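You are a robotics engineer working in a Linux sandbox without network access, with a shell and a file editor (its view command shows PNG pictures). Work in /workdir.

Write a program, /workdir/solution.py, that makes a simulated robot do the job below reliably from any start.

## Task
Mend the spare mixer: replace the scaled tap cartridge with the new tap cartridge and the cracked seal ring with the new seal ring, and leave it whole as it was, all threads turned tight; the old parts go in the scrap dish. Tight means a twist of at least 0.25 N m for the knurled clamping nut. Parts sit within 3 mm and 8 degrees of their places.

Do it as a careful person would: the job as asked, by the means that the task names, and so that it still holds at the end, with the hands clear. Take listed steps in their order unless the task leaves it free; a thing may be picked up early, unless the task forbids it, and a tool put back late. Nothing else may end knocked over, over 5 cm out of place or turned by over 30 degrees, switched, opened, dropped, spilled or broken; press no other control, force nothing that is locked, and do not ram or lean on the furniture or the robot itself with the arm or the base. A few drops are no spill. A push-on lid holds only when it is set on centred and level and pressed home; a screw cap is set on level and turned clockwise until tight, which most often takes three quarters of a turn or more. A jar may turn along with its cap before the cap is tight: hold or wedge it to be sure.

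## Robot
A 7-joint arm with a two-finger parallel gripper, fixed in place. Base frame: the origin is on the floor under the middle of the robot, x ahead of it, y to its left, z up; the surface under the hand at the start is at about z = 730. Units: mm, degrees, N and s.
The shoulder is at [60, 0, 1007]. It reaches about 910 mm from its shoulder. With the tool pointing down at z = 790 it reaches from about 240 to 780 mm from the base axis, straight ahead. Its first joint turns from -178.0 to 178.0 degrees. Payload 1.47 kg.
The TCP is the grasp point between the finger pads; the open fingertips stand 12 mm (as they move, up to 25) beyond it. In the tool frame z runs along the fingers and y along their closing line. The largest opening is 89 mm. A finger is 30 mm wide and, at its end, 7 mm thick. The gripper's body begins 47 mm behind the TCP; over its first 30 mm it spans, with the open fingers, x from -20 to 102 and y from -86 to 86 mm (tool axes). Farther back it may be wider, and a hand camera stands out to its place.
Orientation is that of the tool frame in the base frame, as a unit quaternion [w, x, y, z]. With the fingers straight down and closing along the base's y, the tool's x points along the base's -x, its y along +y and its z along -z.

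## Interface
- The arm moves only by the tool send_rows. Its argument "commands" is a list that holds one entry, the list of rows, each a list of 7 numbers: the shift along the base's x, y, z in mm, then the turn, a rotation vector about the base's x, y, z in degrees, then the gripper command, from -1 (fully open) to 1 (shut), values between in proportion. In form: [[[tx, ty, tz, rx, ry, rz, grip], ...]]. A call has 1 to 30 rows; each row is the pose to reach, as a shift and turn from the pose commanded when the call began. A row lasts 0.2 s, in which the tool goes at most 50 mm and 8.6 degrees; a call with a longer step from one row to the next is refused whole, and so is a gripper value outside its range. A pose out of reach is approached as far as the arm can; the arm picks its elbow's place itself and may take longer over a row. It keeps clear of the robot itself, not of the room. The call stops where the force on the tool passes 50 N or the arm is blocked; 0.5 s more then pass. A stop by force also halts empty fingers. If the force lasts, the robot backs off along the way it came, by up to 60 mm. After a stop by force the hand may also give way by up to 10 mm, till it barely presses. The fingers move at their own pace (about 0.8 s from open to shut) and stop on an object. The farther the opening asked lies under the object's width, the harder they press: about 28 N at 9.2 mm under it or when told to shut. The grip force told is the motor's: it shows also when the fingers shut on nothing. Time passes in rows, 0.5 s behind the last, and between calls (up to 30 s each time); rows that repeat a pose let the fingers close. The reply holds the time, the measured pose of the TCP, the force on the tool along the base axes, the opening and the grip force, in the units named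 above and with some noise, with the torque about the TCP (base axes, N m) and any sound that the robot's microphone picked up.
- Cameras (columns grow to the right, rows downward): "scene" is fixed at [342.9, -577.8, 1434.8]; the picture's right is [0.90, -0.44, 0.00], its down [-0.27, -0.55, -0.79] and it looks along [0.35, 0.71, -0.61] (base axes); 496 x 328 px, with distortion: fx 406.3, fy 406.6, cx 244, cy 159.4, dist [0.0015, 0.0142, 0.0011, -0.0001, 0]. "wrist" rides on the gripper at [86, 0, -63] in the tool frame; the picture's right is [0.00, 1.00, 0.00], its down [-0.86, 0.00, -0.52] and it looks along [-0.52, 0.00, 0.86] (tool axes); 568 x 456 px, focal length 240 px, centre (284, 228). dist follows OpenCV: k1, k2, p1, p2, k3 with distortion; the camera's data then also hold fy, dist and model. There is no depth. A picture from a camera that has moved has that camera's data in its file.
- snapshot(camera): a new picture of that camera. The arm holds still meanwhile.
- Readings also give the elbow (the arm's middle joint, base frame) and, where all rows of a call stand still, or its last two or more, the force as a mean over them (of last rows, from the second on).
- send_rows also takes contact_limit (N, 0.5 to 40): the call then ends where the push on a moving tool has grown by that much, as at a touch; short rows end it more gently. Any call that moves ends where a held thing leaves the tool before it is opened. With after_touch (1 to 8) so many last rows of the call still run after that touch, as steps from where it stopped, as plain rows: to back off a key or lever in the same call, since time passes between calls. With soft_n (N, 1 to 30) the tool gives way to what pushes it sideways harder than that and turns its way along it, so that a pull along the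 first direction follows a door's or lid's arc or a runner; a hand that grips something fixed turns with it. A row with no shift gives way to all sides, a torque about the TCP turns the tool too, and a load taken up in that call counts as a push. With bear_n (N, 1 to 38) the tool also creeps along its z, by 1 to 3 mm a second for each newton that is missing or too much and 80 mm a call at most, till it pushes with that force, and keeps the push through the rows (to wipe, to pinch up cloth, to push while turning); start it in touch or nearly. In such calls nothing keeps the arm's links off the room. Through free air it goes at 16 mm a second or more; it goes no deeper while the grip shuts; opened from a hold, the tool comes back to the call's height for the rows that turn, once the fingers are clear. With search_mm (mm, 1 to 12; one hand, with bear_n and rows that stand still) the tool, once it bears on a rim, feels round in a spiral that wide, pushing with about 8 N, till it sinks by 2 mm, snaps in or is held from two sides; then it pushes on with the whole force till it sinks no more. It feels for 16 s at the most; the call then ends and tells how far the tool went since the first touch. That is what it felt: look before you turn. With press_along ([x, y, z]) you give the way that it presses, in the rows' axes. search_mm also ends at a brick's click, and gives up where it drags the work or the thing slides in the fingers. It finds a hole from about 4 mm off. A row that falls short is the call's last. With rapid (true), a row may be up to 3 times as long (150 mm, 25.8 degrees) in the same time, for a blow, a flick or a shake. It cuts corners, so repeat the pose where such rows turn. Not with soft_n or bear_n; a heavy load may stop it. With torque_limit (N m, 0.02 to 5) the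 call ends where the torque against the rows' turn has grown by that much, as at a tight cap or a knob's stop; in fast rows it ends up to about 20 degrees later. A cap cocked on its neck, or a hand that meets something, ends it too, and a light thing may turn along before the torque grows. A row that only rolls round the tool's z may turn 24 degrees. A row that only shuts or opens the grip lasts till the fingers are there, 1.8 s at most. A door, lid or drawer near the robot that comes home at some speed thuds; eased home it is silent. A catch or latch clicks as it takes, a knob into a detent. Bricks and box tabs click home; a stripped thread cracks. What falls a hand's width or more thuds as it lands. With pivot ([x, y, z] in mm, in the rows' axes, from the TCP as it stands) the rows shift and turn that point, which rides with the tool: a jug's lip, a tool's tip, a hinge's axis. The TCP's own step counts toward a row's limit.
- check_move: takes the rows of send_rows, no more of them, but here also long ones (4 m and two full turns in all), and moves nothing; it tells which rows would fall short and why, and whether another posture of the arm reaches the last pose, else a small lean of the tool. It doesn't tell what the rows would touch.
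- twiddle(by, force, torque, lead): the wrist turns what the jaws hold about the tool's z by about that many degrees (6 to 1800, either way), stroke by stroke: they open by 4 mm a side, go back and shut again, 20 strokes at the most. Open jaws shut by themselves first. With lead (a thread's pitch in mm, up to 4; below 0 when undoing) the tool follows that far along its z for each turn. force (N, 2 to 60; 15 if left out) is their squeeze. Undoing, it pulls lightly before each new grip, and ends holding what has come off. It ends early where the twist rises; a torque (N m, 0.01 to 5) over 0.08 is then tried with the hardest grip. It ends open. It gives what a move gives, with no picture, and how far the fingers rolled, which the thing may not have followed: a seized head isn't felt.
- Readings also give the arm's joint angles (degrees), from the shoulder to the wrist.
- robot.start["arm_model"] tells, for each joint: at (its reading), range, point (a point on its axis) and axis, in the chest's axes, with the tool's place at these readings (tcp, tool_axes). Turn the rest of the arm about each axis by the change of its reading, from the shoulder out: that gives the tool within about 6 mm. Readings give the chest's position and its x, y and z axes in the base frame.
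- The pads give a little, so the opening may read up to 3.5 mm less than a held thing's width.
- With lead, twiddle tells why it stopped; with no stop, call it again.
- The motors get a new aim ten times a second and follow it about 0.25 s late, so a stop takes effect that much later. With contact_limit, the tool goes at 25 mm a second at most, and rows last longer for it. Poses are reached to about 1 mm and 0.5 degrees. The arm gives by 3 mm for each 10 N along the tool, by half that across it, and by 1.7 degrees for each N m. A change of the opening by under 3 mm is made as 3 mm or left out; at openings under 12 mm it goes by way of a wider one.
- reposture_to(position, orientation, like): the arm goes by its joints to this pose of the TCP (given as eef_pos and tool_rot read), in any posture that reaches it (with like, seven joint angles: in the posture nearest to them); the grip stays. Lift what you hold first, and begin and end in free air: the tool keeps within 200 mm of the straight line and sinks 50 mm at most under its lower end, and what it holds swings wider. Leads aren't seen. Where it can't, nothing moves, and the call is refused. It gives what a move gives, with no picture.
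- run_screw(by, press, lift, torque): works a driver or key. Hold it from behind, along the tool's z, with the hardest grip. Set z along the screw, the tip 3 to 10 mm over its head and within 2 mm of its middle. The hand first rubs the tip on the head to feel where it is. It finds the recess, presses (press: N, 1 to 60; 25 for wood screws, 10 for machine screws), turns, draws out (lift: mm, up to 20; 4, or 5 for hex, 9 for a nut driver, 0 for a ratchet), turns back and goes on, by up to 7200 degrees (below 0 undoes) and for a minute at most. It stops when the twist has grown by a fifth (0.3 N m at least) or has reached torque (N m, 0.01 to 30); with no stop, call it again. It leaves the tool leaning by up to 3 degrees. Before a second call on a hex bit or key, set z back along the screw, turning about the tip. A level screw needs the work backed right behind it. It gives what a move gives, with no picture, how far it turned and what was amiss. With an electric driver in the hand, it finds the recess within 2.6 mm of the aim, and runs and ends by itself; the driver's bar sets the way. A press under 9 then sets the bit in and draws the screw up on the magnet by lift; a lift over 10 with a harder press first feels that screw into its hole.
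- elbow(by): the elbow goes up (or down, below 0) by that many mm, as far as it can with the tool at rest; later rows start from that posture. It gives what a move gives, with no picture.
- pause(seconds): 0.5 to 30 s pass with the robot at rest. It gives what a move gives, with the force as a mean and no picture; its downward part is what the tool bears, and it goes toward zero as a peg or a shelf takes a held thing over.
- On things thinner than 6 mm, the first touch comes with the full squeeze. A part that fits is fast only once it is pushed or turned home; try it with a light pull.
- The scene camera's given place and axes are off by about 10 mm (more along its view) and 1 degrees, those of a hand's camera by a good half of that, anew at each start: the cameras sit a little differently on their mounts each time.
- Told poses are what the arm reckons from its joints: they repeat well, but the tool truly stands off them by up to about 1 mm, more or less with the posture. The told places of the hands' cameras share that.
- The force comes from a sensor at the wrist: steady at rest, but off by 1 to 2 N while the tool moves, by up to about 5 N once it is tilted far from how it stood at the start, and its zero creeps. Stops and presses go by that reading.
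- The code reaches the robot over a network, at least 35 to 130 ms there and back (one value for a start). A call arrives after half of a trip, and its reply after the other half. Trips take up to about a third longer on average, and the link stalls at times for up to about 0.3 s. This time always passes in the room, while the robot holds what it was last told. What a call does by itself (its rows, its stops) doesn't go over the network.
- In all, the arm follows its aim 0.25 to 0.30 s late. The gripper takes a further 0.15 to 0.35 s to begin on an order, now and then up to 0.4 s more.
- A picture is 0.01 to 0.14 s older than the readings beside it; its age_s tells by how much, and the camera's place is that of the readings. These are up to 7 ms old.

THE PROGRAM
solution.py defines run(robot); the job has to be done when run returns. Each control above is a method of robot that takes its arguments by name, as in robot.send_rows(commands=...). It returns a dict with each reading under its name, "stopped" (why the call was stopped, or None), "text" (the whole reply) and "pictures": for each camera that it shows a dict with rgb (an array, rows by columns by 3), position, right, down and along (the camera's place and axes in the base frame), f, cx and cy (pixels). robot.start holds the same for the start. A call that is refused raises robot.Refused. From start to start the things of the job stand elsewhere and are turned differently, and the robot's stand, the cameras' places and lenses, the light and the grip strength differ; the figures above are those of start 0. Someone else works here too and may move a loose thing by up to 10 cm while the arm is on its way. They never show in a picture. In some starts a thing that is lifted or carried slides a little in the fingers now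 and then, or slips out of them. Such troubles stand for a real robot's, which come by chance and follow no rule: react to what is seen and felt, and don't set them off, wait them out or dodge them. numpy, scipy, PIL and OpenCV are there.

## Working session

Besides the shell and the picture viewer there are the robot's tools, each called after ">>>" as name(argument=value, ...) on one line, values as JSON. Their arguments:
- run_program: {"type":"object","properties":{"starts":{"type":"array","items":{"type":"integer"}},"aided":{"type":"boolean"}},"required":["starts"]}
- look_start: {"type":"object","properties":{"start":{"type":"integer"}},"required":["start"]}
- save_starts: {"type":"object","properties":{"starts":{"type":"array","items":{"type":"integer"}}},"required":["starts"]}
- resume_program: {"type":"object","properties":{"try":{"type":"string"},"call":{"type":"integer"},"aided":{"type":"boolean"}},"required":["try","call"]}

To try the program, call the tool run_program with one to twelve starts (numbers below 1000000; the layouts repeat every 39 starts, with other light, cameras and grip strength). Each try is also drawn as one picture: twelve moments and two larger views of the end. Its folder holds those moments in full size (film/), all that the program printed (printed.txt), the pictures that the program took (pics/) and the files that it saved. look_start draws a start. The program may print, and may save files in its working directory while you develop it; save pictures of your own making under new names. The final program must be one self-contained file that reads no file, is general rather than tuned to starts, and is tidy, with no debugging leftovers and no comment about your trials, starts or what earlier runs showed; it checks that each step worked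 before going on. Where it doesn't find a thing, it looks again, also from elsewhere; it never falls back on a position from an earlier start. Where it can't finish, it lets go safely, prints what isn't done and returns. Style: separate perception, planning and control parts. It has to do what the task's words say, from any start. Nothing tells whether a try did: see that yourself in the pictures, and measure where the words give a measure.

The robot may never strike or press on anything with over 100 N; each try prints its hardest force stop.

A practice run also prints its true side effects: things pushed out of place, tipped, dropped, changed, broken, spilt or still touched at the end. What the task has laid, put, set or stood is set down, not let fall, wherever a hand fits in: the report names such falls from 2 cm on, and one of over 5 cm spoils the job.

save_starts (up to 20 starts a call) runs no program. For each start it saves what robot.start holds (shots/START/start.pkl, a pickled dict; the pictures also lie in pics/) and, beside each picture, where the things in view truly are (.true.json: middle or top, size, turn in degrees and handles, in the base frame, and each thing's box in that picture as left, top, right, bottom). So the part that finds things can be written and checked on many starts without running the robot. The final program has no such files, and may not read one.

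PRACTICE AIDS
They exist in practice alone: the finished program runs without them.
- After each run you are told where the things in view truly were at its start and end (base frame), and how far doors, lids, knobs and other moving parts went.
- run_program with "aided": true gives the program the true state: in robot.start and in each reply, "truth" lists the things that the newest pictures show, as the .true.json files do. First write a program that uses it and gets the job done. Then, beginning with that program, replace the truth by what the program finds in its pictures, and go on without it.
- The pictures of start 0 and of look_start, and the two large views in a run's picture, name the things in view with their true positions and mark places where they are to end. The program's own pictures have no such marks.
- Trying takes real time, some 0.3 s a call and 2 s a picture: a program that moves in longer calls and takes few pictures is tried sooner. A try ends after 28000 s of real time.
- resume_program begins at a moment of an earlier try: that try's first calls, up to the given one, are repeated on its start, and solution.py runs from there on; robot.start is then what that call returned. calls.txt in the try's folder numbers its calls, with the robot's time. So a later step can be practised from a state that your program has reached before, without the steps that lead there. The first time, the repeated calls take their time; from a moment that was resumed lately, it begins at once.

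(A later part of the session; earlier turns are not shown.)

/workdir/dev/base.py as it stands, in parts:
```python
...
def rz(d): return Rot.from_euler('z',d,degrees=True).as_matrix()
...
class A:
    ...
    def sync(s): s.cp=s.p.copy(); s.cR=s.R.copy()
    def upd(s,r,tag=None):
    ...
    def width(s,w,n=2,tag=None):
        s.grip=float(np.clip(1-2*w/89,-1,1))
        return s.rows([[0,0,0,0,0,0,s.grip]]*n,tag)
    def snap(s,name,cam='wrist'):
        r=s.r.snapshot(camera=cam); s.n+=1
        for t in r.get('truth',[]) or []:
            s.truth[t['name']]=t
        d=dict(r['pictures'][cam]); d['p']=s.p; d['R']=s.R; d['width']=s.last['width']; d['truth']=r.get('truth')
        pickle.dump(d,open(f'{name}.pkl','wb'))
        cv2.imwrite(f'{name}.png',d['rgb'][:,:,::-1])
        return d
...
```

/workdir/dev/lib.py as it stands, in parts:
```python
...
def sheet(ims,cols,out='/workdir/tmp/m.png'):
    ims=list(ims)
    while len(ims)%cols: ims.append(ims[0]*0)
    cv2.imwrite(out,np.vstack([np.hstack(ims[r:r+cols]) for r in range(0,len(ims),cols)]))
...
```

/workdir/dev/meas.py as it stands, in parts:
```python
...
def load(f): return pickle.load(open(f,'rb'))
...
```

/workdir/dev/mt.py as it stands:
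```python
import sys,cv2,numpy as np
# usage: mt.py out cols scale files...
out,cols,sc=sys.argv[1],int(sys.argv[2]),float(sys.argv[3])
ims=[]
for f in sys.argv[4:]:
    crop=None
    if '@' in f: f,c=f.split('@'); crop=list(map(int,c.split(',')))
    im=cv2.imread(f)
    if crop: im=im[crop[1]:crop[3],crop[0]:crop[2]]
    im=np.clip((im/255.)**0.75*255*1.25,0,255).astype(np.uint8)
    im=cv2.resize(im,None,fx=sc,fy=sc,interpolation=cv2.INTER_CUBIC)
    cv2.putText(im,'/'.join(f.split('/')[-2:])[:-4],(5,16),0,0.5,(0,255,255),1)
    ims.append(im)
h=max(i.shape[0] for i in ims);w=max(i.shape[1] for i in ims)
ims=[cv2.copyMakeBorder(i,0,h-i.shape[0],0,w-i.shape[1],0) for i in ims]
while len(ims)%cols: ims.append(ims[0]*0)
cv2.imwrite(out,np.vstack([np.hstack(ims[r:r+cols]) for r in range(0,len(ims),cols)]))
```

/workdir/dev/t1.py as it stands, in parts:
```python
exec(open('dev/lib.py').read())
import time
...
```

```bash
cd /workdir; cat > dev/lay.py <<'E'
import json,glob,pickle,numpy as np
np.set_printoptions(precision=0,suppress=True,linewidth=200)
for s in range(39):
    T={}
    for f in glob.glob(f'shots/{s}/pics/*.true.json'):
        for t in json.load(open(f))['things']: T[t['name']]=t
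    st=pickle.load(open(f'shots/{s}/start.pkl','rb'))
    m=np.array(T['dome cover']['centre']); y=np.radians(T['dome cover']['yaw']); R=np.array([[np.cos(y),np.sin(y)],[-np.sin(y),np.cos(y)]])
    def rel(n,k='centre'):
        if n not in T: return 'none'
        p=np.array(T[n][k]); q=R@(p-m)[:2]
        return f"({q[0]:5.0f},{q[1]:5.0f}) r{np.hypot(p[0]-60,p[1]):4.0f} y{T[n]['yaw']:5.0f}"
    print(s,np.array(st['eef_pos']),m,T['dome cover']['yaw'],'cart',rel('new tap cartridge'),'ring',rel('new seal ring'),'dish',rel('scrap dish','top'),[n for n in T if n not in('dome cover','new tap cartridge','new seal ring','scrap dish','tap handle')])
E
python dev/lay.py; python -c "
import pickle;d=pickle.load(open('shots/0/start.pkl','rb'));print(d.keys());print(d['arm_model']);print({k:v for k,v in d['pictures']['wrist'].items() if k!='rgb'})"; grep -h "pull\|handle\|dome" runs/016_*/printed.txt | head -12 | cut -c1-200; cut -c1-220 runs/027_*/printed.txt runs/028_*/printed.txt | grep -v TRUTH | head -70
```

```text
0 [ 445. -138. 1169.] [665.  58. 854.] -90.0 cart ( -200,    9) r 666 y   98 ring (   22, -194) r 413 y   53 dish (  226,   41) r 667 y  -92 []
1 [ 334. -229. 1174.] [615.   8. 854.] -90.0 cart ( -231,   99) r 696 y -175 ring (  -88, -109) r 456 y   70 dish (  190,   17) r 600 y  -67 []
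2 [ 382.   87. 1080.] [615.  58. 854.] -90.0 cart ( -161,  111) r 701 y -176 ring ( -164, -145) r 466 y  -30 dish (  239,   15) r 598 y -123 []
3 [ 363.  147. 1129.] [615.   8. 854.] -90.0 cart (  105,   58) r 621 y   35 ring ( -198,  124) r 710 y   57 dish (  226,  -94) r 510 y  -65 []
dict_keys(['stopped', 'text', 'time_s', 'eef_pos', 'tool_rot', 'contact_force', 'wrist_torque', 'width', 'gripper_force', 'joint angles', 'elbow', 'chest position', 'chest axes', 'pictures', 'arm_model'])
{'at': [-52.19, -11.57, 27.46, 94.2, 5.33, 96.15, 155.29], 'range': [[-175.0, 175.0], [-116.0, 118.0], [-175.0, 175.0], [-3.0, 181.0], [-175.0, 175.0], [-95.0, 178.0], [-175.0, 175.0]], 'point': [[60.0, 0.0, 0.0], [60.0, 0.0, 0.0], [24.0, 46.4, 287.0], [71.1, 25.2, 296.4], [376.2, -106.9, 409.3], [376.2, -106.9, 409.3], [445.2, -138.5, 312.2]], 'axis': [[0.0, 0.0, 1.0], [0.7901, 0.613, 0.0], [-0.1229, 0.1585, 0.9797], [0.4242, 0.9009, -0.0925], [0.9038, -0.4147, 0.1057], [0.417, 0.9089, -0.0001], [-0.0014, 0.0005, -1.0]], 'slides': [False, False, False, False, False, False, False], 'tcp': [444.9, -138.4, 162.4], 'tool_axes': [[-1.0, -0.0011, 0.0014], [-0.0011, 1.0, 0.0005], [-0.0014, 0.0005, -1.0]]}
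{'position': array([ 358.5, -138.4, 1232.7]), 'right': array([-2.e-03,  1.e+00, -7.e-04]), 'down': array([0.8557, 0.002 , 0.5176]), 'along': array([ 5.176e-01,  5.000e-04, -8.557e-01]), 'f': 240.0, 'cx': 284.0, 'cy': 228.0, 'age_s': 0.031}
[4 handle] p=[614.7   7.4 900.8] y=-89.8 F=[ 0.2 -0.1  0.1] Tz=0.0 w=44.1 g=28 j7=-89 
[5 pull] p=[615.4   8.1 913.1] y=-89.8 F=[ 0.1  0.2 -1.2] Tz=-0.01 w=44.1 g=27 j7=-89 heard: pop
[17 dome] p=[614.8   8.2 861.9] y=-89.8 F=[ 0.2  0.  -0.2] Tz=-0.01 w=52.6 g=28 j7=-89 
[18 pull] p=[615.1   8.  873.9] y=-89.8 F=[ 0.2  0.1 -0.3] Tz=0.01 w=52.6 g=28 j7=-89 heard: pop
[45 pull] p=[615.2   8.  885.7] y=-40.0 F=[ 0.6  0.1 -1.3] Tz=0.0 w=47.2 g=27 j7=-136 
[62 pull] p=[615.2   7.6 878.4] y=179.9 F=[ 0.1 -1.1 -1.4] Tz=0.01 w=34.7 g=28 j7=1 
[63 pull] p=[615.3   7.5 881.9] y=179.9 F=[ 0.1 -0.3 -0.8] Tz=0.02 w=34.7 g=28 j7=1 
[64 pull] p=[615.    7.5 885.5] y=179.9 F=[ 0.4 -0.3 -0.6] Tz=0.01 w=34.7 g=28 j7=1 
[65 pull] p=[615.3   7.2 887.3] y=179.9 F=[ 0.3  0.1 -1. ] Tz=0.02 w=34.7 g=28 j7=1 
[66 pull] p=[615.    7.3 890.8] y=179.9 F=[ 0.6  0.2 -1.2] Tz=-0.01 w=34.7 g=27 j7=1 
[67 pull] p=[615.6   7.4 894. ] y=179.9 F=[ 0.1 -0.9 -0.8] Tz=0.0 w=34.7 g=28 j7=1 
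[68 pull] p=[615.2   7.5 896.6] y=179.9 F=[ 0.9 -0.3 -1.3] Tz=0.0 w=34.7 g=28 j7=1 
[5 grip] p=[613.5   8.1 873.6] y=-49.9 F=[ 2.8  2.2 -0.2] Tz=-0.01 w=46.8 g=28 j7=-100 
[6 do] p=[613.7   6.4 872.4] y=40.2 F=[ 1.4 -1.8 -0.3] Tz=0.02 w=46.8 g=27 j7=148 
[-0.08, 0.1, 0.02]
[10 grip] p=[613.7   8.2 873.4] y=-49.7 F=[ 2.4  2.5 -0.3] Tz=0.0 w=46.8 g=27 j7=-101 
[11 do] p=[613.7   6.4 871.9] y=39.9 F=[ 1.5 -1.7 -0.3] Tz=0.03 w=46.4 g=27 j7=148 
[-0.04, 0.1, 0.03]
[15 grip] p=[613.8   8.2 871.4] y=-49.9 F=[ 3.1  2.3 -0.4] Tz=-0.02 w=46.8 g=28 j7=-101 
[16 do] p=[613.4   6.1 870.3] y=39.8 F=[ 2.3 -1.3 -0.3] Tz=-0.04 w=46.4 g=28 j7=148 
[-0.37, -0.29, -0.04]
[20 grip] p=[613.7   8.3 870.7] y=-49.8 F=[ 2.7  2.6 -0.4] Tz=0.05 w=46.4 g=28 j7=-100 
[21 do] p=[613.4   6.2 869.4] y=39.9 F=[ 2.9 -1.9  0.2] Tz=-0.03 w=46.4 g=28 j7=148 
[0.25, 0.55, -0.03]
[25 grip] p=[613.6   8.3 869.5] y=-49.9 F=[ 3.5  3.4 -0.3] Tz=-0.03 w=46.4 g=28 j7=-100 
[26 do] p=[613.8   8.6 869.4] y=-66.3 F=[1.5 2.5 0.8] Tz=-0.27 w=46.4 g=28 j7=-86 stopped in row 4: the torque grew by the amount asked
[-0.33, 0.68, -0.27]
time_s: 352.9
eef_pos: [613.8, 8.6, 869.4]
tool_rot: [0.0, 0.545, 0.839, 0.001]
contact_force: [0.8, 1.6, 1.2]
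mean force: [1.0, 1.97, 0.4]
wrist_torque: [-0.28, 0.7, -0.19]
width: 46.4
gripper_force: 28.1
joint angles: [-52.4, 41.9, 66.0, 102.5, -42.4, 64.7, -86.0]
elbow: [226.8, -137.9, 1211.0]
chest position: [-0.0, -0.0, 1007.1]
chest axes: [[1.0, 0.0, 0.0], [0.0, 1.0, 0.0], [0.0, 0.0, 1.0]]
[28 more] p=[613.9   8.7 869.3] y=-69.1 F=[ 2.   2.1 -0.3] Tz=-0.02 w=46.4 g=28 j7=-83 stopped in row 3: the torque grew by the amount asked
[0.11, -0.38, -0.02]
[30 more] p=[613.9   8.7 869.3] y=-70.3 F=[ 1.7  2.1 -0.3] Tz=-0.26 w=46.4 g=27 j7=-82 stopped in row 3: the torque grew by the amount asked
[0.09, -0.39, -0.26]
[32 more] p=[613.9   9.  869.2] y=-71.4 F=[2.  1.1 0.2] Tz=-0.2 w=46.4 g=28 j7=-81 stopped in row 3: the torque grew by the amount asked
[-0.15, 0.7, -0.2]
[36 back] p=[614.9   7.8 964.4] y=-90.3 F=[ 0.5  0.3 -0.5] Tz=0.01 w=62.0 g=0 j7=-68 
[40 dome] p=[430.6  59.7 758.2] y=-89.5 F=[0.6 0.7 0. ] Tz=0.01 w=52.6 g=28 j7=-56 
[46 touch] p=[615.2   7.  875.2] y=-89.5 F=[ 0.6  0.6 -0.6] Tz=0.01 w=52.6 g=28 j7=-68 
[48 touch] p=[614.9   7.4 863.4] y=-89.5 F=[0.4 0.6 0. ] Tz=0.01 w=52.6 g=28 j7=-67 stopped in row 14: the force on the tool changed by as much as was asked
[50 touch] p=[615.    7.3 863.4] y=-89.5 F=[0.1 0.3 0.5] Tz=0.01 w=52.6 g=28 j7=-67 stopped in row 6: the force on the tool changed by as much as was asked
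[52 touch] p=[615.1   7.4 863.3] y=-89.5 F=[-0.9  0.1  1.4] Tz=0.01 w=52.6 g=28 j7=-67 stopped in row 10: the force on the tool changed by as much as was asked
[54 touch] p=[614.9   7.4 861.9] y=-89.5 F=[0.1 0.5 0.4] Tz=-0.01 w=52.6 g=27 j7=-67 heard: snap | stopped in row 17: the force on the tool changed by as much as was asked
[10 handle] p=[431.3 -60.1 755.5] y=-90.1 F=[ 0.6  0.5 -0.4] Tz=0.01 w=44.1 g=28 j7=-75 
[16 touch] p=[614.7   7.6 913.2] y=-95.1 F=[-0.5  0.6 -0.5] Tz=0.02 w=44.1 g=28 j7=-65 stopped in row 14: the force on the tool changed by as much as was asked
[18 touch] p=[614.4   7.6 902.6] y=-95.1 F=[0.4 0.2 0.1] Tz=0.02 w=44.1 g=28 j7=-64 stopped in row 17: the force on the tool changed by as much as was asked
[20 touch] p=[614.5   7.7 902.6] y=-94.9 F=[0.2 0.1 0. ] Tz=0.02 w=44.1 g=28 j7=-64 stopped in row 10: the force on the tool changed by as much as was asked
[22 touch] p=[614.5   7.7 902.5] y=-95.1 F=[-0.7 -0.2  1.3] Tz=0.02 w=44.1 g=28 j7=-64 stopped in row 14: the force on the tool changed by as much as was asked
[24 touch] p=[614.8   8.6 894.2] y=-94.9 F=[-10.6  -0.1  22. ] Tz=0.0 w=44.1 g=27 j7=-64 heard: snapTraceback (most recent call last):
  File "/workdir/dev/lay.py", line 13, in <module>
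    print(s,np.array(st['eef_pos']),m,T['dome cover']['yaw'],'cart',rel('new tap cartridge'),'ring',rel('new seal ring'),'dish',rel('scrap dish','top'),[n for n in T if n not in('dome cover','new tap cartridge','new seal ring','scrap dish','tap handle')])
                                                                                                                                ~~~^^^^^^^^^^^^^^^^^^^^
  File "/workdir/dev/lay.py", line 11, in rel
    p=np.array(T[n][k]); q=R@(p-m)[:2]
               ~~~~^^^
KeyError: 'top'
```

```bash
cd /workdir; sed -i "s/p=np.array(T\[n\]\[k\])/p=np.array(T[n].get(k,T[n].get('centre')))/" dev/lay.py; python dev/lay.py | cut -c1-170; python dev/mt.py tmp/m.png 4 0.9 $(for s in 3 6 9 12 17 21 27 30 33 35 37 38; do echo shots/$s/pics/*scene.png; done)
```

```text
0 [ 445. -138. 1169.] [665.  58. 854.] -90.0 cart ( -200,    9) r 666 y   98 ring (   22, -194) r 413 y   53 dish (  226,   41) r 667 y  -92 []
1 [ 334. -229. 1174.] [615.   8. 854.] -90.0 cart ( -231,   99) r 696 y -175 ring (  -88, -109) r 456 y   70 dish (  190,   17) r 600 y  -67 []
2 [ 382.   87. 1080.] [615.  58. 854.] -90.0 cart ( -161,  111) r 701 y -176 ring ( -164, -145) r 466 y  -30 dish (  239,   15) r 598 y -123 []
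3 [ 363.  147. 1129.] [615.   8. 854.] -90.0 cart (  105,   58) r 621 y   35 ring ( -198,  124) r 710 y   57 dish (  226,  -94) r 510 y  -65 []
4 [ 418. -129. 1073.] [715.  58. 854.] -90.0 cart (   40, -195) r 460 y    2 ring ( -132,  -41) r 643 y   96 dish (  186,  -42) r 626 y  -66 []
5 [ 392. -252. 1067.] [715.  58. 854.] -90.0 cart ( -100,   27) r 700 y  -40 ring (  -96, -236) r 446 y -160 dish (  357,  -13) r 708 y  -83 []
6 [ 411. -141. 1114.] [ 440. -500.  854.] -135.0 cart (  -44, -161) r 463 y  110 ring (   68,   58) r 697 y  129 dish (  220,  -47) r 651 y -107 []
7 [ 391.   18. 1154.] [665. 107. 854.] -90.0 cart ( -283, -149) r 600 y   -7 ring (  -25, -126) r 497 y   90 dish (  243,   -5) r 615 y  -62 []
8 [ 353. -254. 1152.] [615. 108. 854.] -90.0 cart ( -204,  131) r 754 y  -19 ring (  -63, -203) r 391 y   35 dish (  297,  -66) r 524 y  -65 []
9 [ 312.  -75. 1163.] [665. 158. 854.] -90.0 cart ( -254,  107) r 823 y   -4 ring ( -193,  -18) r 684 y   38 dish (  213,  -23) r 585 y -109 []
10 [ 391.  -27. 1133.] [715. 108. 854.] -90.0 cart (   18,   92) r 752 y  -32 ring (  -97,   39) r 724 y  171 dish (  240,  -36) r 633 y  -88 []
11 [ 389. -257. 1149.] [615.  58. 854.] -90.0 cart ( -148,   32) r 622 y  153 ring ( -138,  -56) r 536 y -133 dish (  292, -115) r 498 y -122 []
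12 [ 391.    8. 1155.] [615.  57. 854.] -90.0 cart (  -40, -112) r 453 y  -45 ring ( -109,  -10) r 570 y  -57 dish (  213,   18) r 594 y  -68 []
13 [ 371.   56. 1079.] [615.  58. 854.] -90.0 cart ( -210,  -92) r 535 y    6 ring (  -39,  -94) r 471 y  177 dish (  258,   -6) r 584 y -122 []
14 [ 382.   88. 1107.] [665.  58. 854.] -90.0 cart (  -38,  -86) r 528 y  -59 ring (   18,   76) r 682 y  -86 dish (  221,    8) r 634 y -111 []
15 [ 406.  -49. 1131.] [715.  58. 854.] -90.0 cart (  -74, -100) r 570 y  -10 ring (  -99,   73) r 745 y -140 dish (  243,  -99) r 586 y  -52 []
16 [ 400.  233. 1167.] [665. 158. 854.] -90.0 cart (  136,   45) r 650 y   47 ring ( -136, -166) r 528 y  169 dish (  286, -115) r 506 y  -54 []
17 [ 367.  283. 1134.] [615. -42. 854.] -90.0 cart ( -146,  -13) r 552 y   37 ring (  -39, -202) r 353 y   76 dish (  215, -134) r 493 y -110 []
18 [ 355.  -73. 1168.] [615.   8. 854.] -90.0 cart ( -189,   -9) r 580 y   48 ring (   49,  -72) r 485 y    9 dish (  210,  -83) r 513 y  -63 []
19 [ 388.   53. 1169.] [715.   8. 854.] -90.0 cart (  -94,  -42) r 621 y   74 ring (  -11, -163) r 492 y   45 dish (  313,   18) r 739 y -108 []
20 [ 369.  129. 1107.] [615. 108. 854.] -90.0 cart (  118,  -29) r 526 y    7 ring (  -86,   64) r 649 y  -10 dish (  293, -102) r 489 y  -65 []
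21 [ 302.  104. 1172.] [665. 108. 854.] -90.0 cart ( -148,   13) r 669 y  -91 ring (  -20,  -77) r 543 y -146 dish (  277,  -99) r 533 y -119 []
22 [ 385.  -71. 1114.] [715.  58. 854.] -90.0 cart (  100, -150) r 507 y    8 ring (  166,  -31) r 633 y  150 dish (  315,  -19) r 686 y  -91 []
23 [ 372.  121. 1115.] [615. 158. 854.] -90.0 cart ( -151,    1) r 636 y   61 ring ( -122, -146) r 496 y  -79 dish (  205,  -63) r 494 y  -73 []
24 [ 378.  103. 1156.] [615.   8. 854.] -90.0 cart (  -94, -156) r 412 y  127 ring ( -223,  -60) r 546 y  136 dish (  265,    1) r 613 y  -78 []
25 [ 371. -160. 1081.] [615. -43. 854.] -90.0 cart ( -128,  101) r 661 y -133 ring ( -154,   -7) r 559 y  -93 dish (  259, -126) r 525 y -100 []
26 [ 429. -249. 1160.] [615.   7. 854.] -90.0 cart ( -262,   -8) r 610 y   46 ring ( -160,  137) r 712 y  146 dish (  260,    2) r 612 y -130 []
27 [ 359.  292. 1095.] [615.  57. 854.] -90.0 cart (   60,   71) r 626 y -124 ring (  -95, -134) r 448 y  -21 dish (  276, -112) r 494 y  -94 []
28 [ 378.  -71. 1157.] [715.  58. 854.] -90.0 cart ( -212,  -21) r 689 y   38 ring (   52,  -79) r 576 y  111 dish (  251,  -15) r 668 y -127 []
29 [ 388.  124. 1123.] [665.   8. 854.] -90.0 cart (  116,  -79) r 537 y -120 ring (  -45, -200) r 408 y  176 dish (  259,  -10) r 646 y -126 []
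30 [ 450.  248. 1116.] [615. -92. 854.] -90.0 cart ( -220, -188) r 389 y  115 ring (   -4,   91) r 652 y -137 dish (  178,    3) r 620 y -113 []
31 [ 367. -120. 1162.] [665. 108. 854.] -90.0 cart (   15,  -69) r 544 y   15 ring ( -206,  -13) r 670 y -121 dish (  269,  -35) r 592 y  -86 []
32 [ 362.  393. 1106.] [665. 108. 854.] -90.0 cart (   55,   56) r 663 y  -54 ring (  -19,   91) r 707 y  -33 dish (  355,  -31) r 625 y -119 []
33 [ 391.  -16. 1104.] [665.  57. 854.] -90.0 cart ( -241,   55) r 724 y   69 ring ( -146,   11) r 649 y -155 dish (  235,  -70) r 564 y  -98 []
34 [ 307.  223. 1152.] [665. 108. 854.] -90.0 cart (   40,   78) r 686 y  166 ring ( -174,  -37) r 634 y  148 dish (  214,  -38) r 577 y -114 []
35 [ 356.  296. 1110.] [665. -43. 854.] -90.0 cart ( -185,  -52) r 571 y  -52 ring (  -76,   59) r 665 y  -30 dish (  202, -114) r 549 y  -85 []
36 [ 371.  276. 1102.] [615.   7. 854.] -90.0 cart ( -125, -173) r 404 y   80 ring (   24, -152) r 403 y  -46 dish (  299,   90) r 708 y  -93 []
37 [ 358.  -74. 1092.] [665.  58. 854.] -90.0 cart (   19, -239) r 368 y   84 ring ( -192,   90) r 739 y   49 dish (  259, -118) r 527 y -129 []
38 [ 399.  208. 1066.] [665. 108. 854.] -90.0 cart ( -254,  -46) r 666 y   44 ring (  -91,  114) r 746 y  107 dish (  184, -104) r 507 y  -96 []
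```

View /workdir/tmp/m.png

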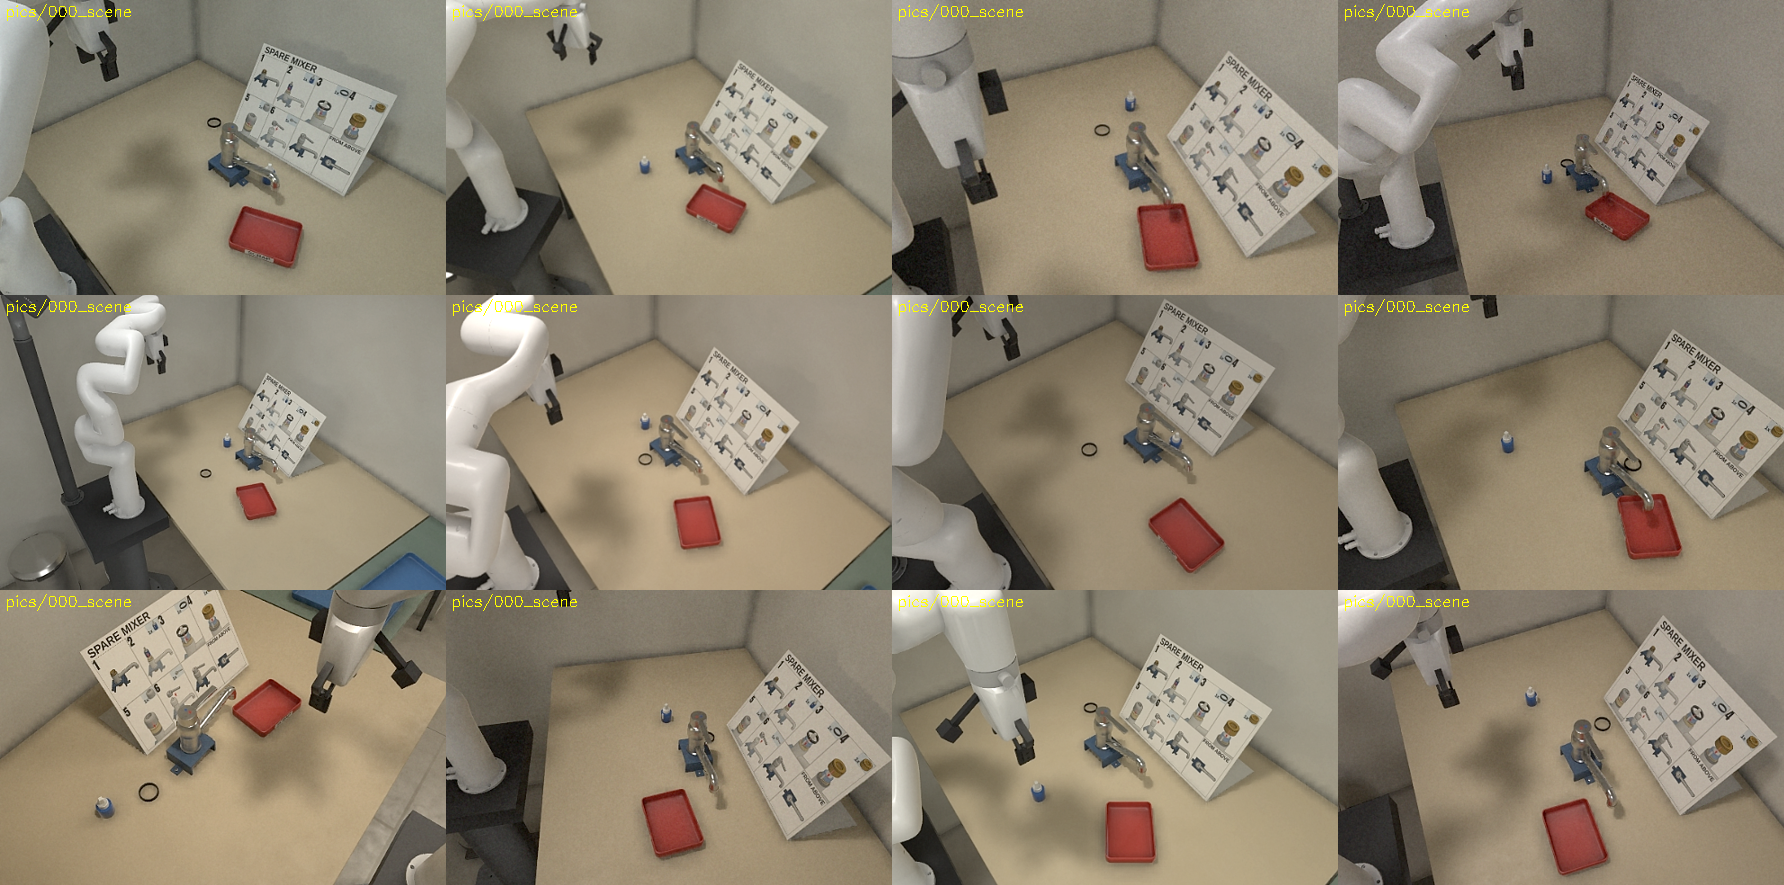

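```bash
cd /workdir; cat > dev/e22.py <<'E'
def run(robot):
    a=A(robot); c=robot.start['pictures']['scene']
    P=np.array(c['position']); r,d,al=[np.array(c[k]) for k in('right','down','along')]
    tcp=P+al*480+d*110
    R0=np.c_[r,-al,d]
    if np.linalg.det(R0)<0: R0[:,1]*=-1
    k=0
    for roll in (0,90,180):
        R=R0@rz(roll)
        q=Rot.from_matrix(R).as_quat()
        try:
            a.upd(robot.reposture_to(position=list(map(float,tcp)),orientation=[q[3],*q[:3]]),'rep'); a.sync()
        except Exception as e: print(e); continue
        for w in ((89,50,10) if roll==90 else (50,)):
            a.width(w); a.snap(f'g{k}','scene'); k+=1
E
cat dev/base.py dev/e22.py > solution.py
```

```text
(no output)
```

>>> run_program(starts=[0])

```text
start 0: the program ran to its end; ended at 18 s after 13 calls; force stops 0; side effects: none; picture: runs/030_start0/film.png
truly, at the start (base frame, mm): new tap cartridge middle [674.0, 258.0, 764.0], turned 98.0 degrees; new seal ring middle [471.0, 36.0, 734.0], turned 53.0 degrees; dome cover middle [665.0, 58.0, 854.0], turned -90.0 degrees; tap handle middle [665.0, 19.0, 889.0], turned -90.0 degrees; scrap dish top [706.0, -168.0, 734.0], turned -92.0 degrees
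truly, at the end (base frame, mm): new tap cartridge middle [674.0, 258.0, 764.0], turned 98.0 degrees; new seal ring middle [471.0, 36.0, 734.0], turned 53.0 degrees; tap handle middle [665.0, 19.0, 889.0], turned -90.0 degrees; scrap dish top [706.0, -168.0, 734.0], turned -92.0 degrees; scrap dish middle [706.0, -168.0, 744.0], turned -92.0 degrees
[1 rep] p=[ 480.5 -295.5 1056.1] y=154.2 F=[-0.3  0.1  0. ] Tz=0.01 w=88.8 g=0 j7=16 
[4 rep] p=[ 480.7 -295.4 1055.7] y=64.3 F=[-0.2 -0.1 -0.1] Tz=0.0 w=49.9 g=0 j7=105 
[11 rep] p=[ 480.7 -296.  1055.6] y=-26.2 F=[-0.1 -0.4 -0.3] Tz=-0.02 w=10.1 g=0 j7=160
```

```bash
cd /workdir; cat > dev/t2.py <<'E'
exec(open('dev/lib.py').read())
ims=[]
for k in range(5):
    d=pickle.load(open(f'runs/030_start0/g{k}.pkl','rb'))
    # orthographic resample on the plane through the tool axis facing the camera
    C=np.c_[d['right'],d['down'],d['along']]; R=d['R']; p=d['p']
    ax=R[:,0] if abs(R[:,0]@C[:,0])>.7 else R[:,1]
    u,v=np.meshgrid(np.arange(-130,130,.4),np.arange(-290,50,.4))
    W=p+u[...,None]*ax+v[...,None]*R[:,2]; L=(W-d['position'])@C
    px=(L[...,:2]/L[...,2:]*d['f']+[d['cx'],d['cy']]).astype(np.float32)
    im=cv2.remap(np.clip((d['rgb'][:,:,::-1]/255.)**.55*290,0,255).astype(np.uint8),px,None,cv2.INTER_CUBIC)
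    for g in range(-120,130,20):
        x=int((g+130)/.4); cv2.line(im,(x,0),(x,850),(0,200,0) if g else (0,0,255),1); cv2.putText(im,str(g),(x-12,12),0,.4,(0,255,255))
    for g in range(-280,50,20):
        y=int((g+290)/.4); cv2.line(im,(0,y),(650,y),(0,200,0) if g else (0,0,255),1); cv2.putText(im,str(g),(2,y-2),0,.4,(0,255,255))
    ims.append(im)
sheet(ims,3)
E
python dev/t2.py
```

```text
(no output)
```

View /workdir/tmp/m.png

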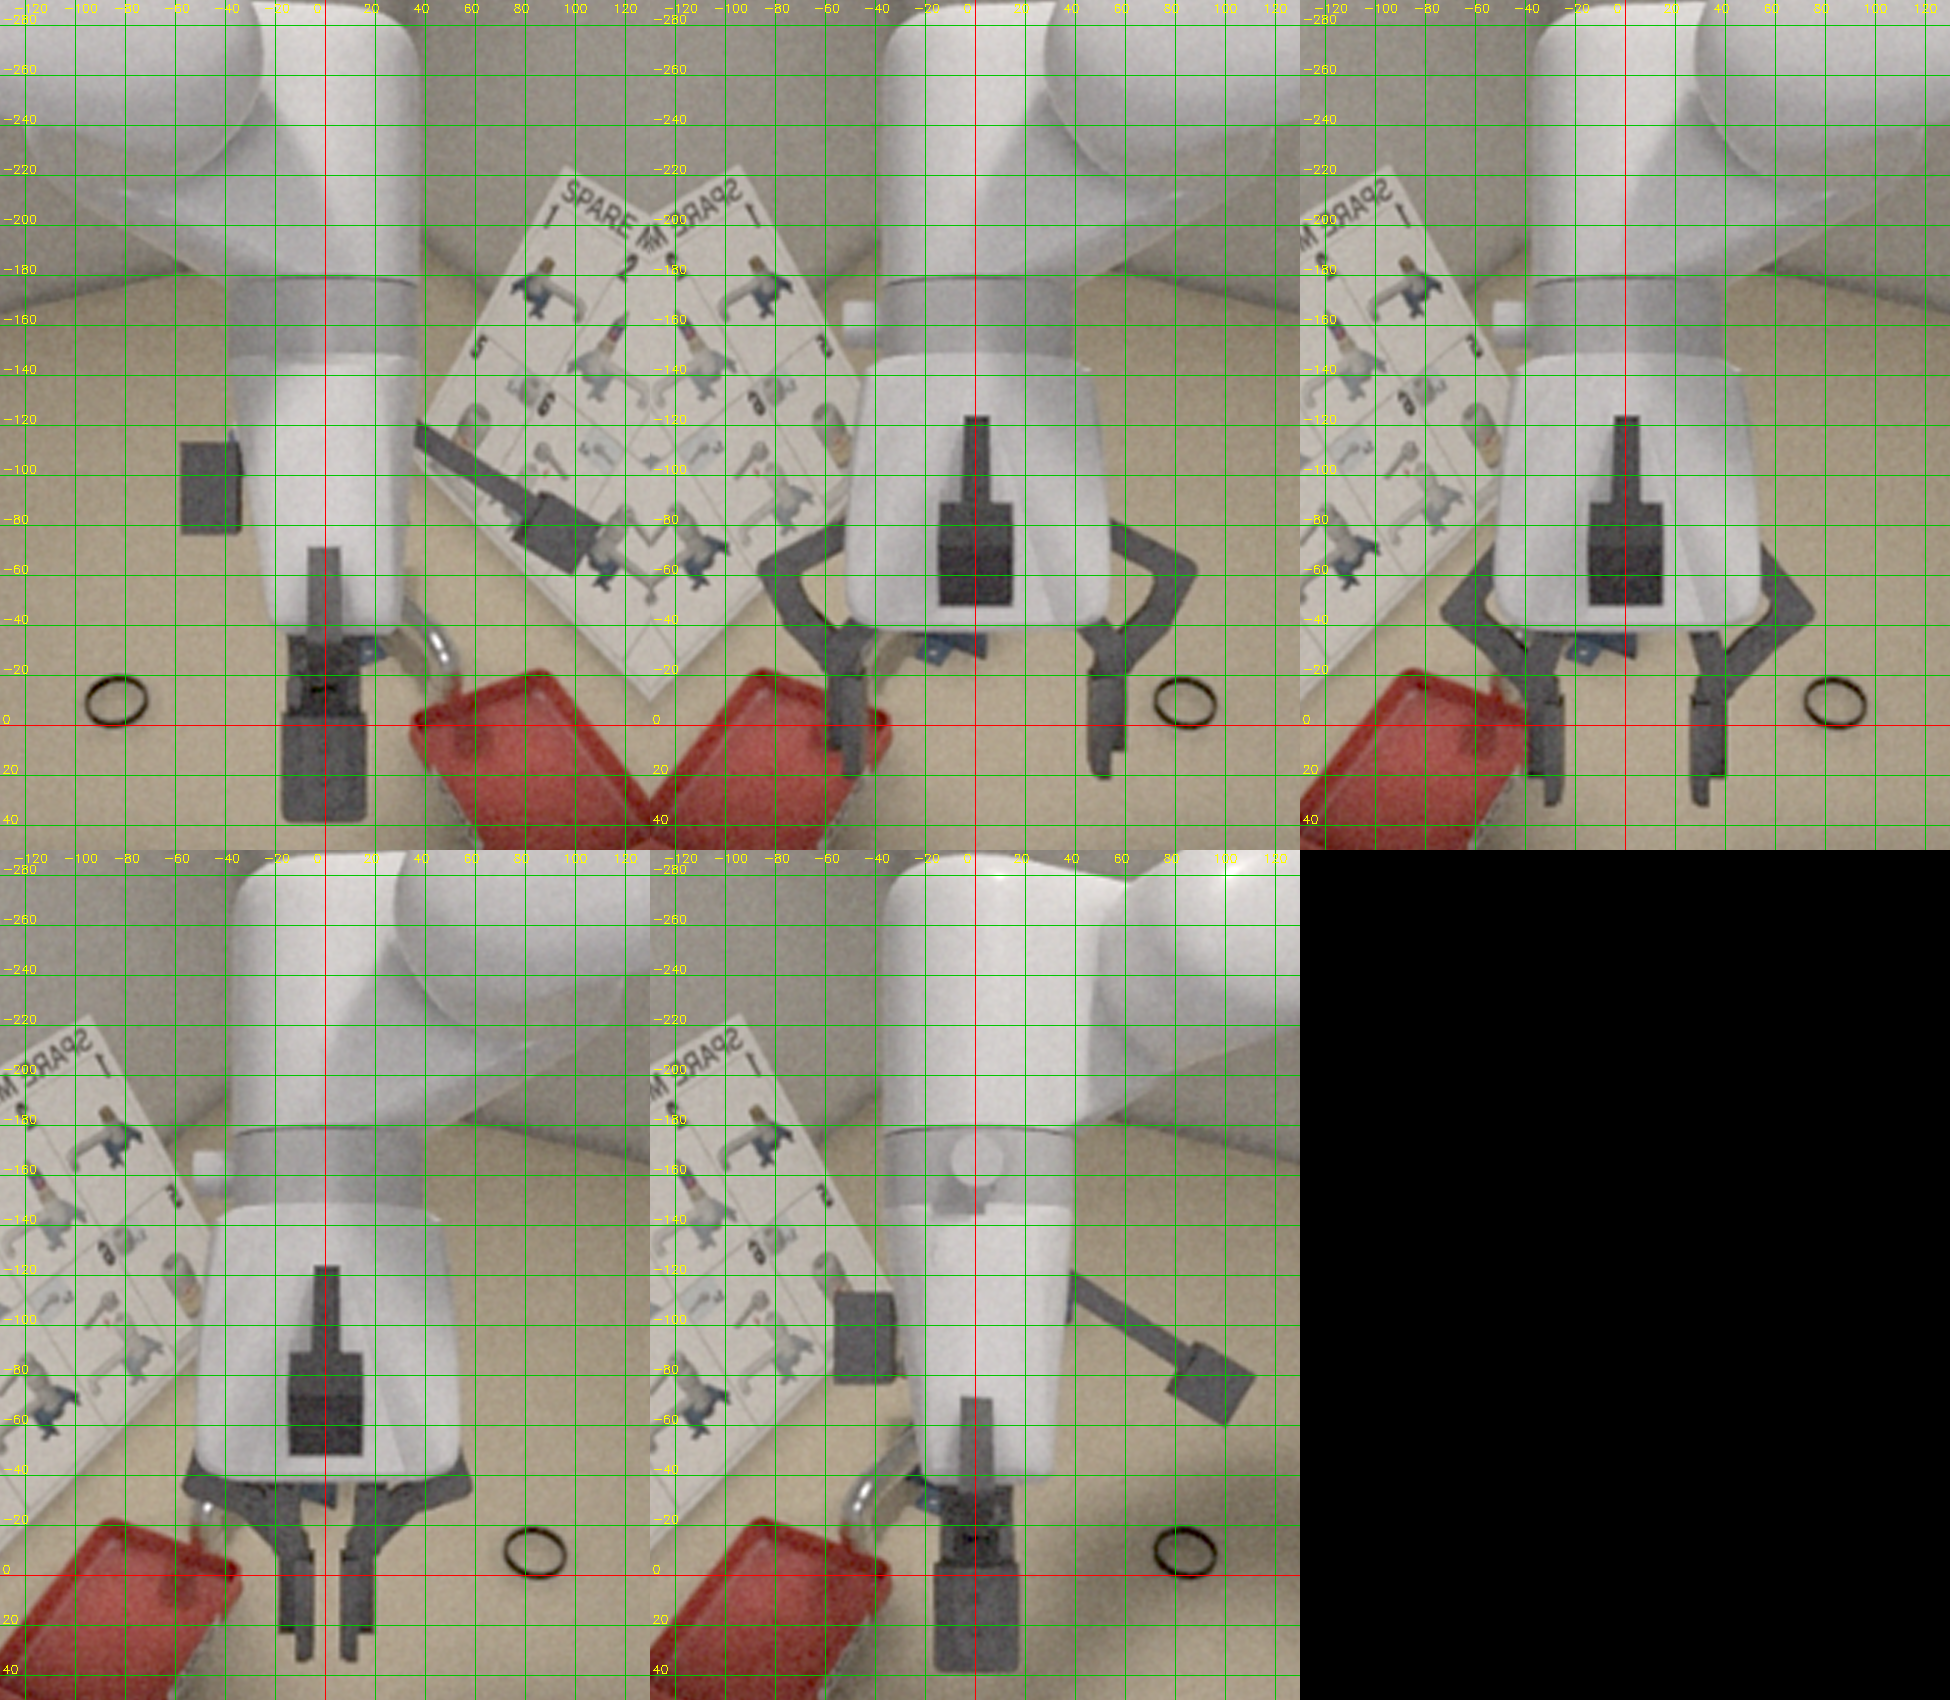

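```bash
cd /workdir; cat > dev/t3.py <<'E'
import pickle,json,glob,numpy as np,cv2
np.set_printoptions(precision=2,suppress=True,linewidth=200)
ims=[]
for s in range(39):
    st=pickle.load(open(f'shots/{s}/start.pkl','rb')); d=st['pictures']['wrist']; rgb=d['rgb'].astype(np.float32)
    t=np.median(rgb[:228].reshape(-1,3),0); t2=np.median(rgb[20:150,180:390].reshape(-1,3),0)
    L=np.log(cv2.GaussianBlur(rgb,(0,0),.7)+6)-np.log(t2+6)
    a=L[...,2]-L[...,0]; b=L[...,1]-L[...,0]; l=L.mean(2)
    o=f"{s} {t} {t2} f{d['f']}"
    for th in json.load(open(glob.glob(f'shots/{s}/pics/*wrist.true.json')[0]))['things']:
        x0,y0,x1,y1=th['box']; sl=np.s_[max(y0,0):y1,max(x0,0):x1]
        if a[sl].size==0: continue
        if 'cartr' in th['name']: o+=f" cart a{np.percentile(a[sl],92):.2f}"
        if 'ring' in th['name']: o+=f" ring l{np.percentile(l[sl],12):.2f}"
    o+=f" red b{np.percentile(b,0.3):.2f}"
    print(o)
    if s%4==1:
        v=np.clip(np.dstack([a*100+128,b*150+128,l*60+128]),0,255).astype(np.uint8)
        ims.append(np.hstack([d['rgb'][:,:,::-1],cv2.applyColorMap(np.clip(a*200+100,0,255).astype(np.uint8),cv2.COLORMAP_TURBO)])[::,::])
im=np.vstack([np.hstack(ims[i:i+2]) for i in range(0,8,2)]); cv2.imwrite('tmp/m.png',cv2.resize(im,None,fx=.8,fy=.8,interpolation=cv2.INTER_AREA))
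E
python dev/t3.py
```

```text
Traceback (most recent call last):
  File "/workdir/dev/t3.py", line 11, in <module>
    x0,y0,x1,y1=th['box']; sl=np.s_[max(y0,0):y1,max(x0,0):x1]
                ~~^^^^^^^
KeyError: 'box'
```

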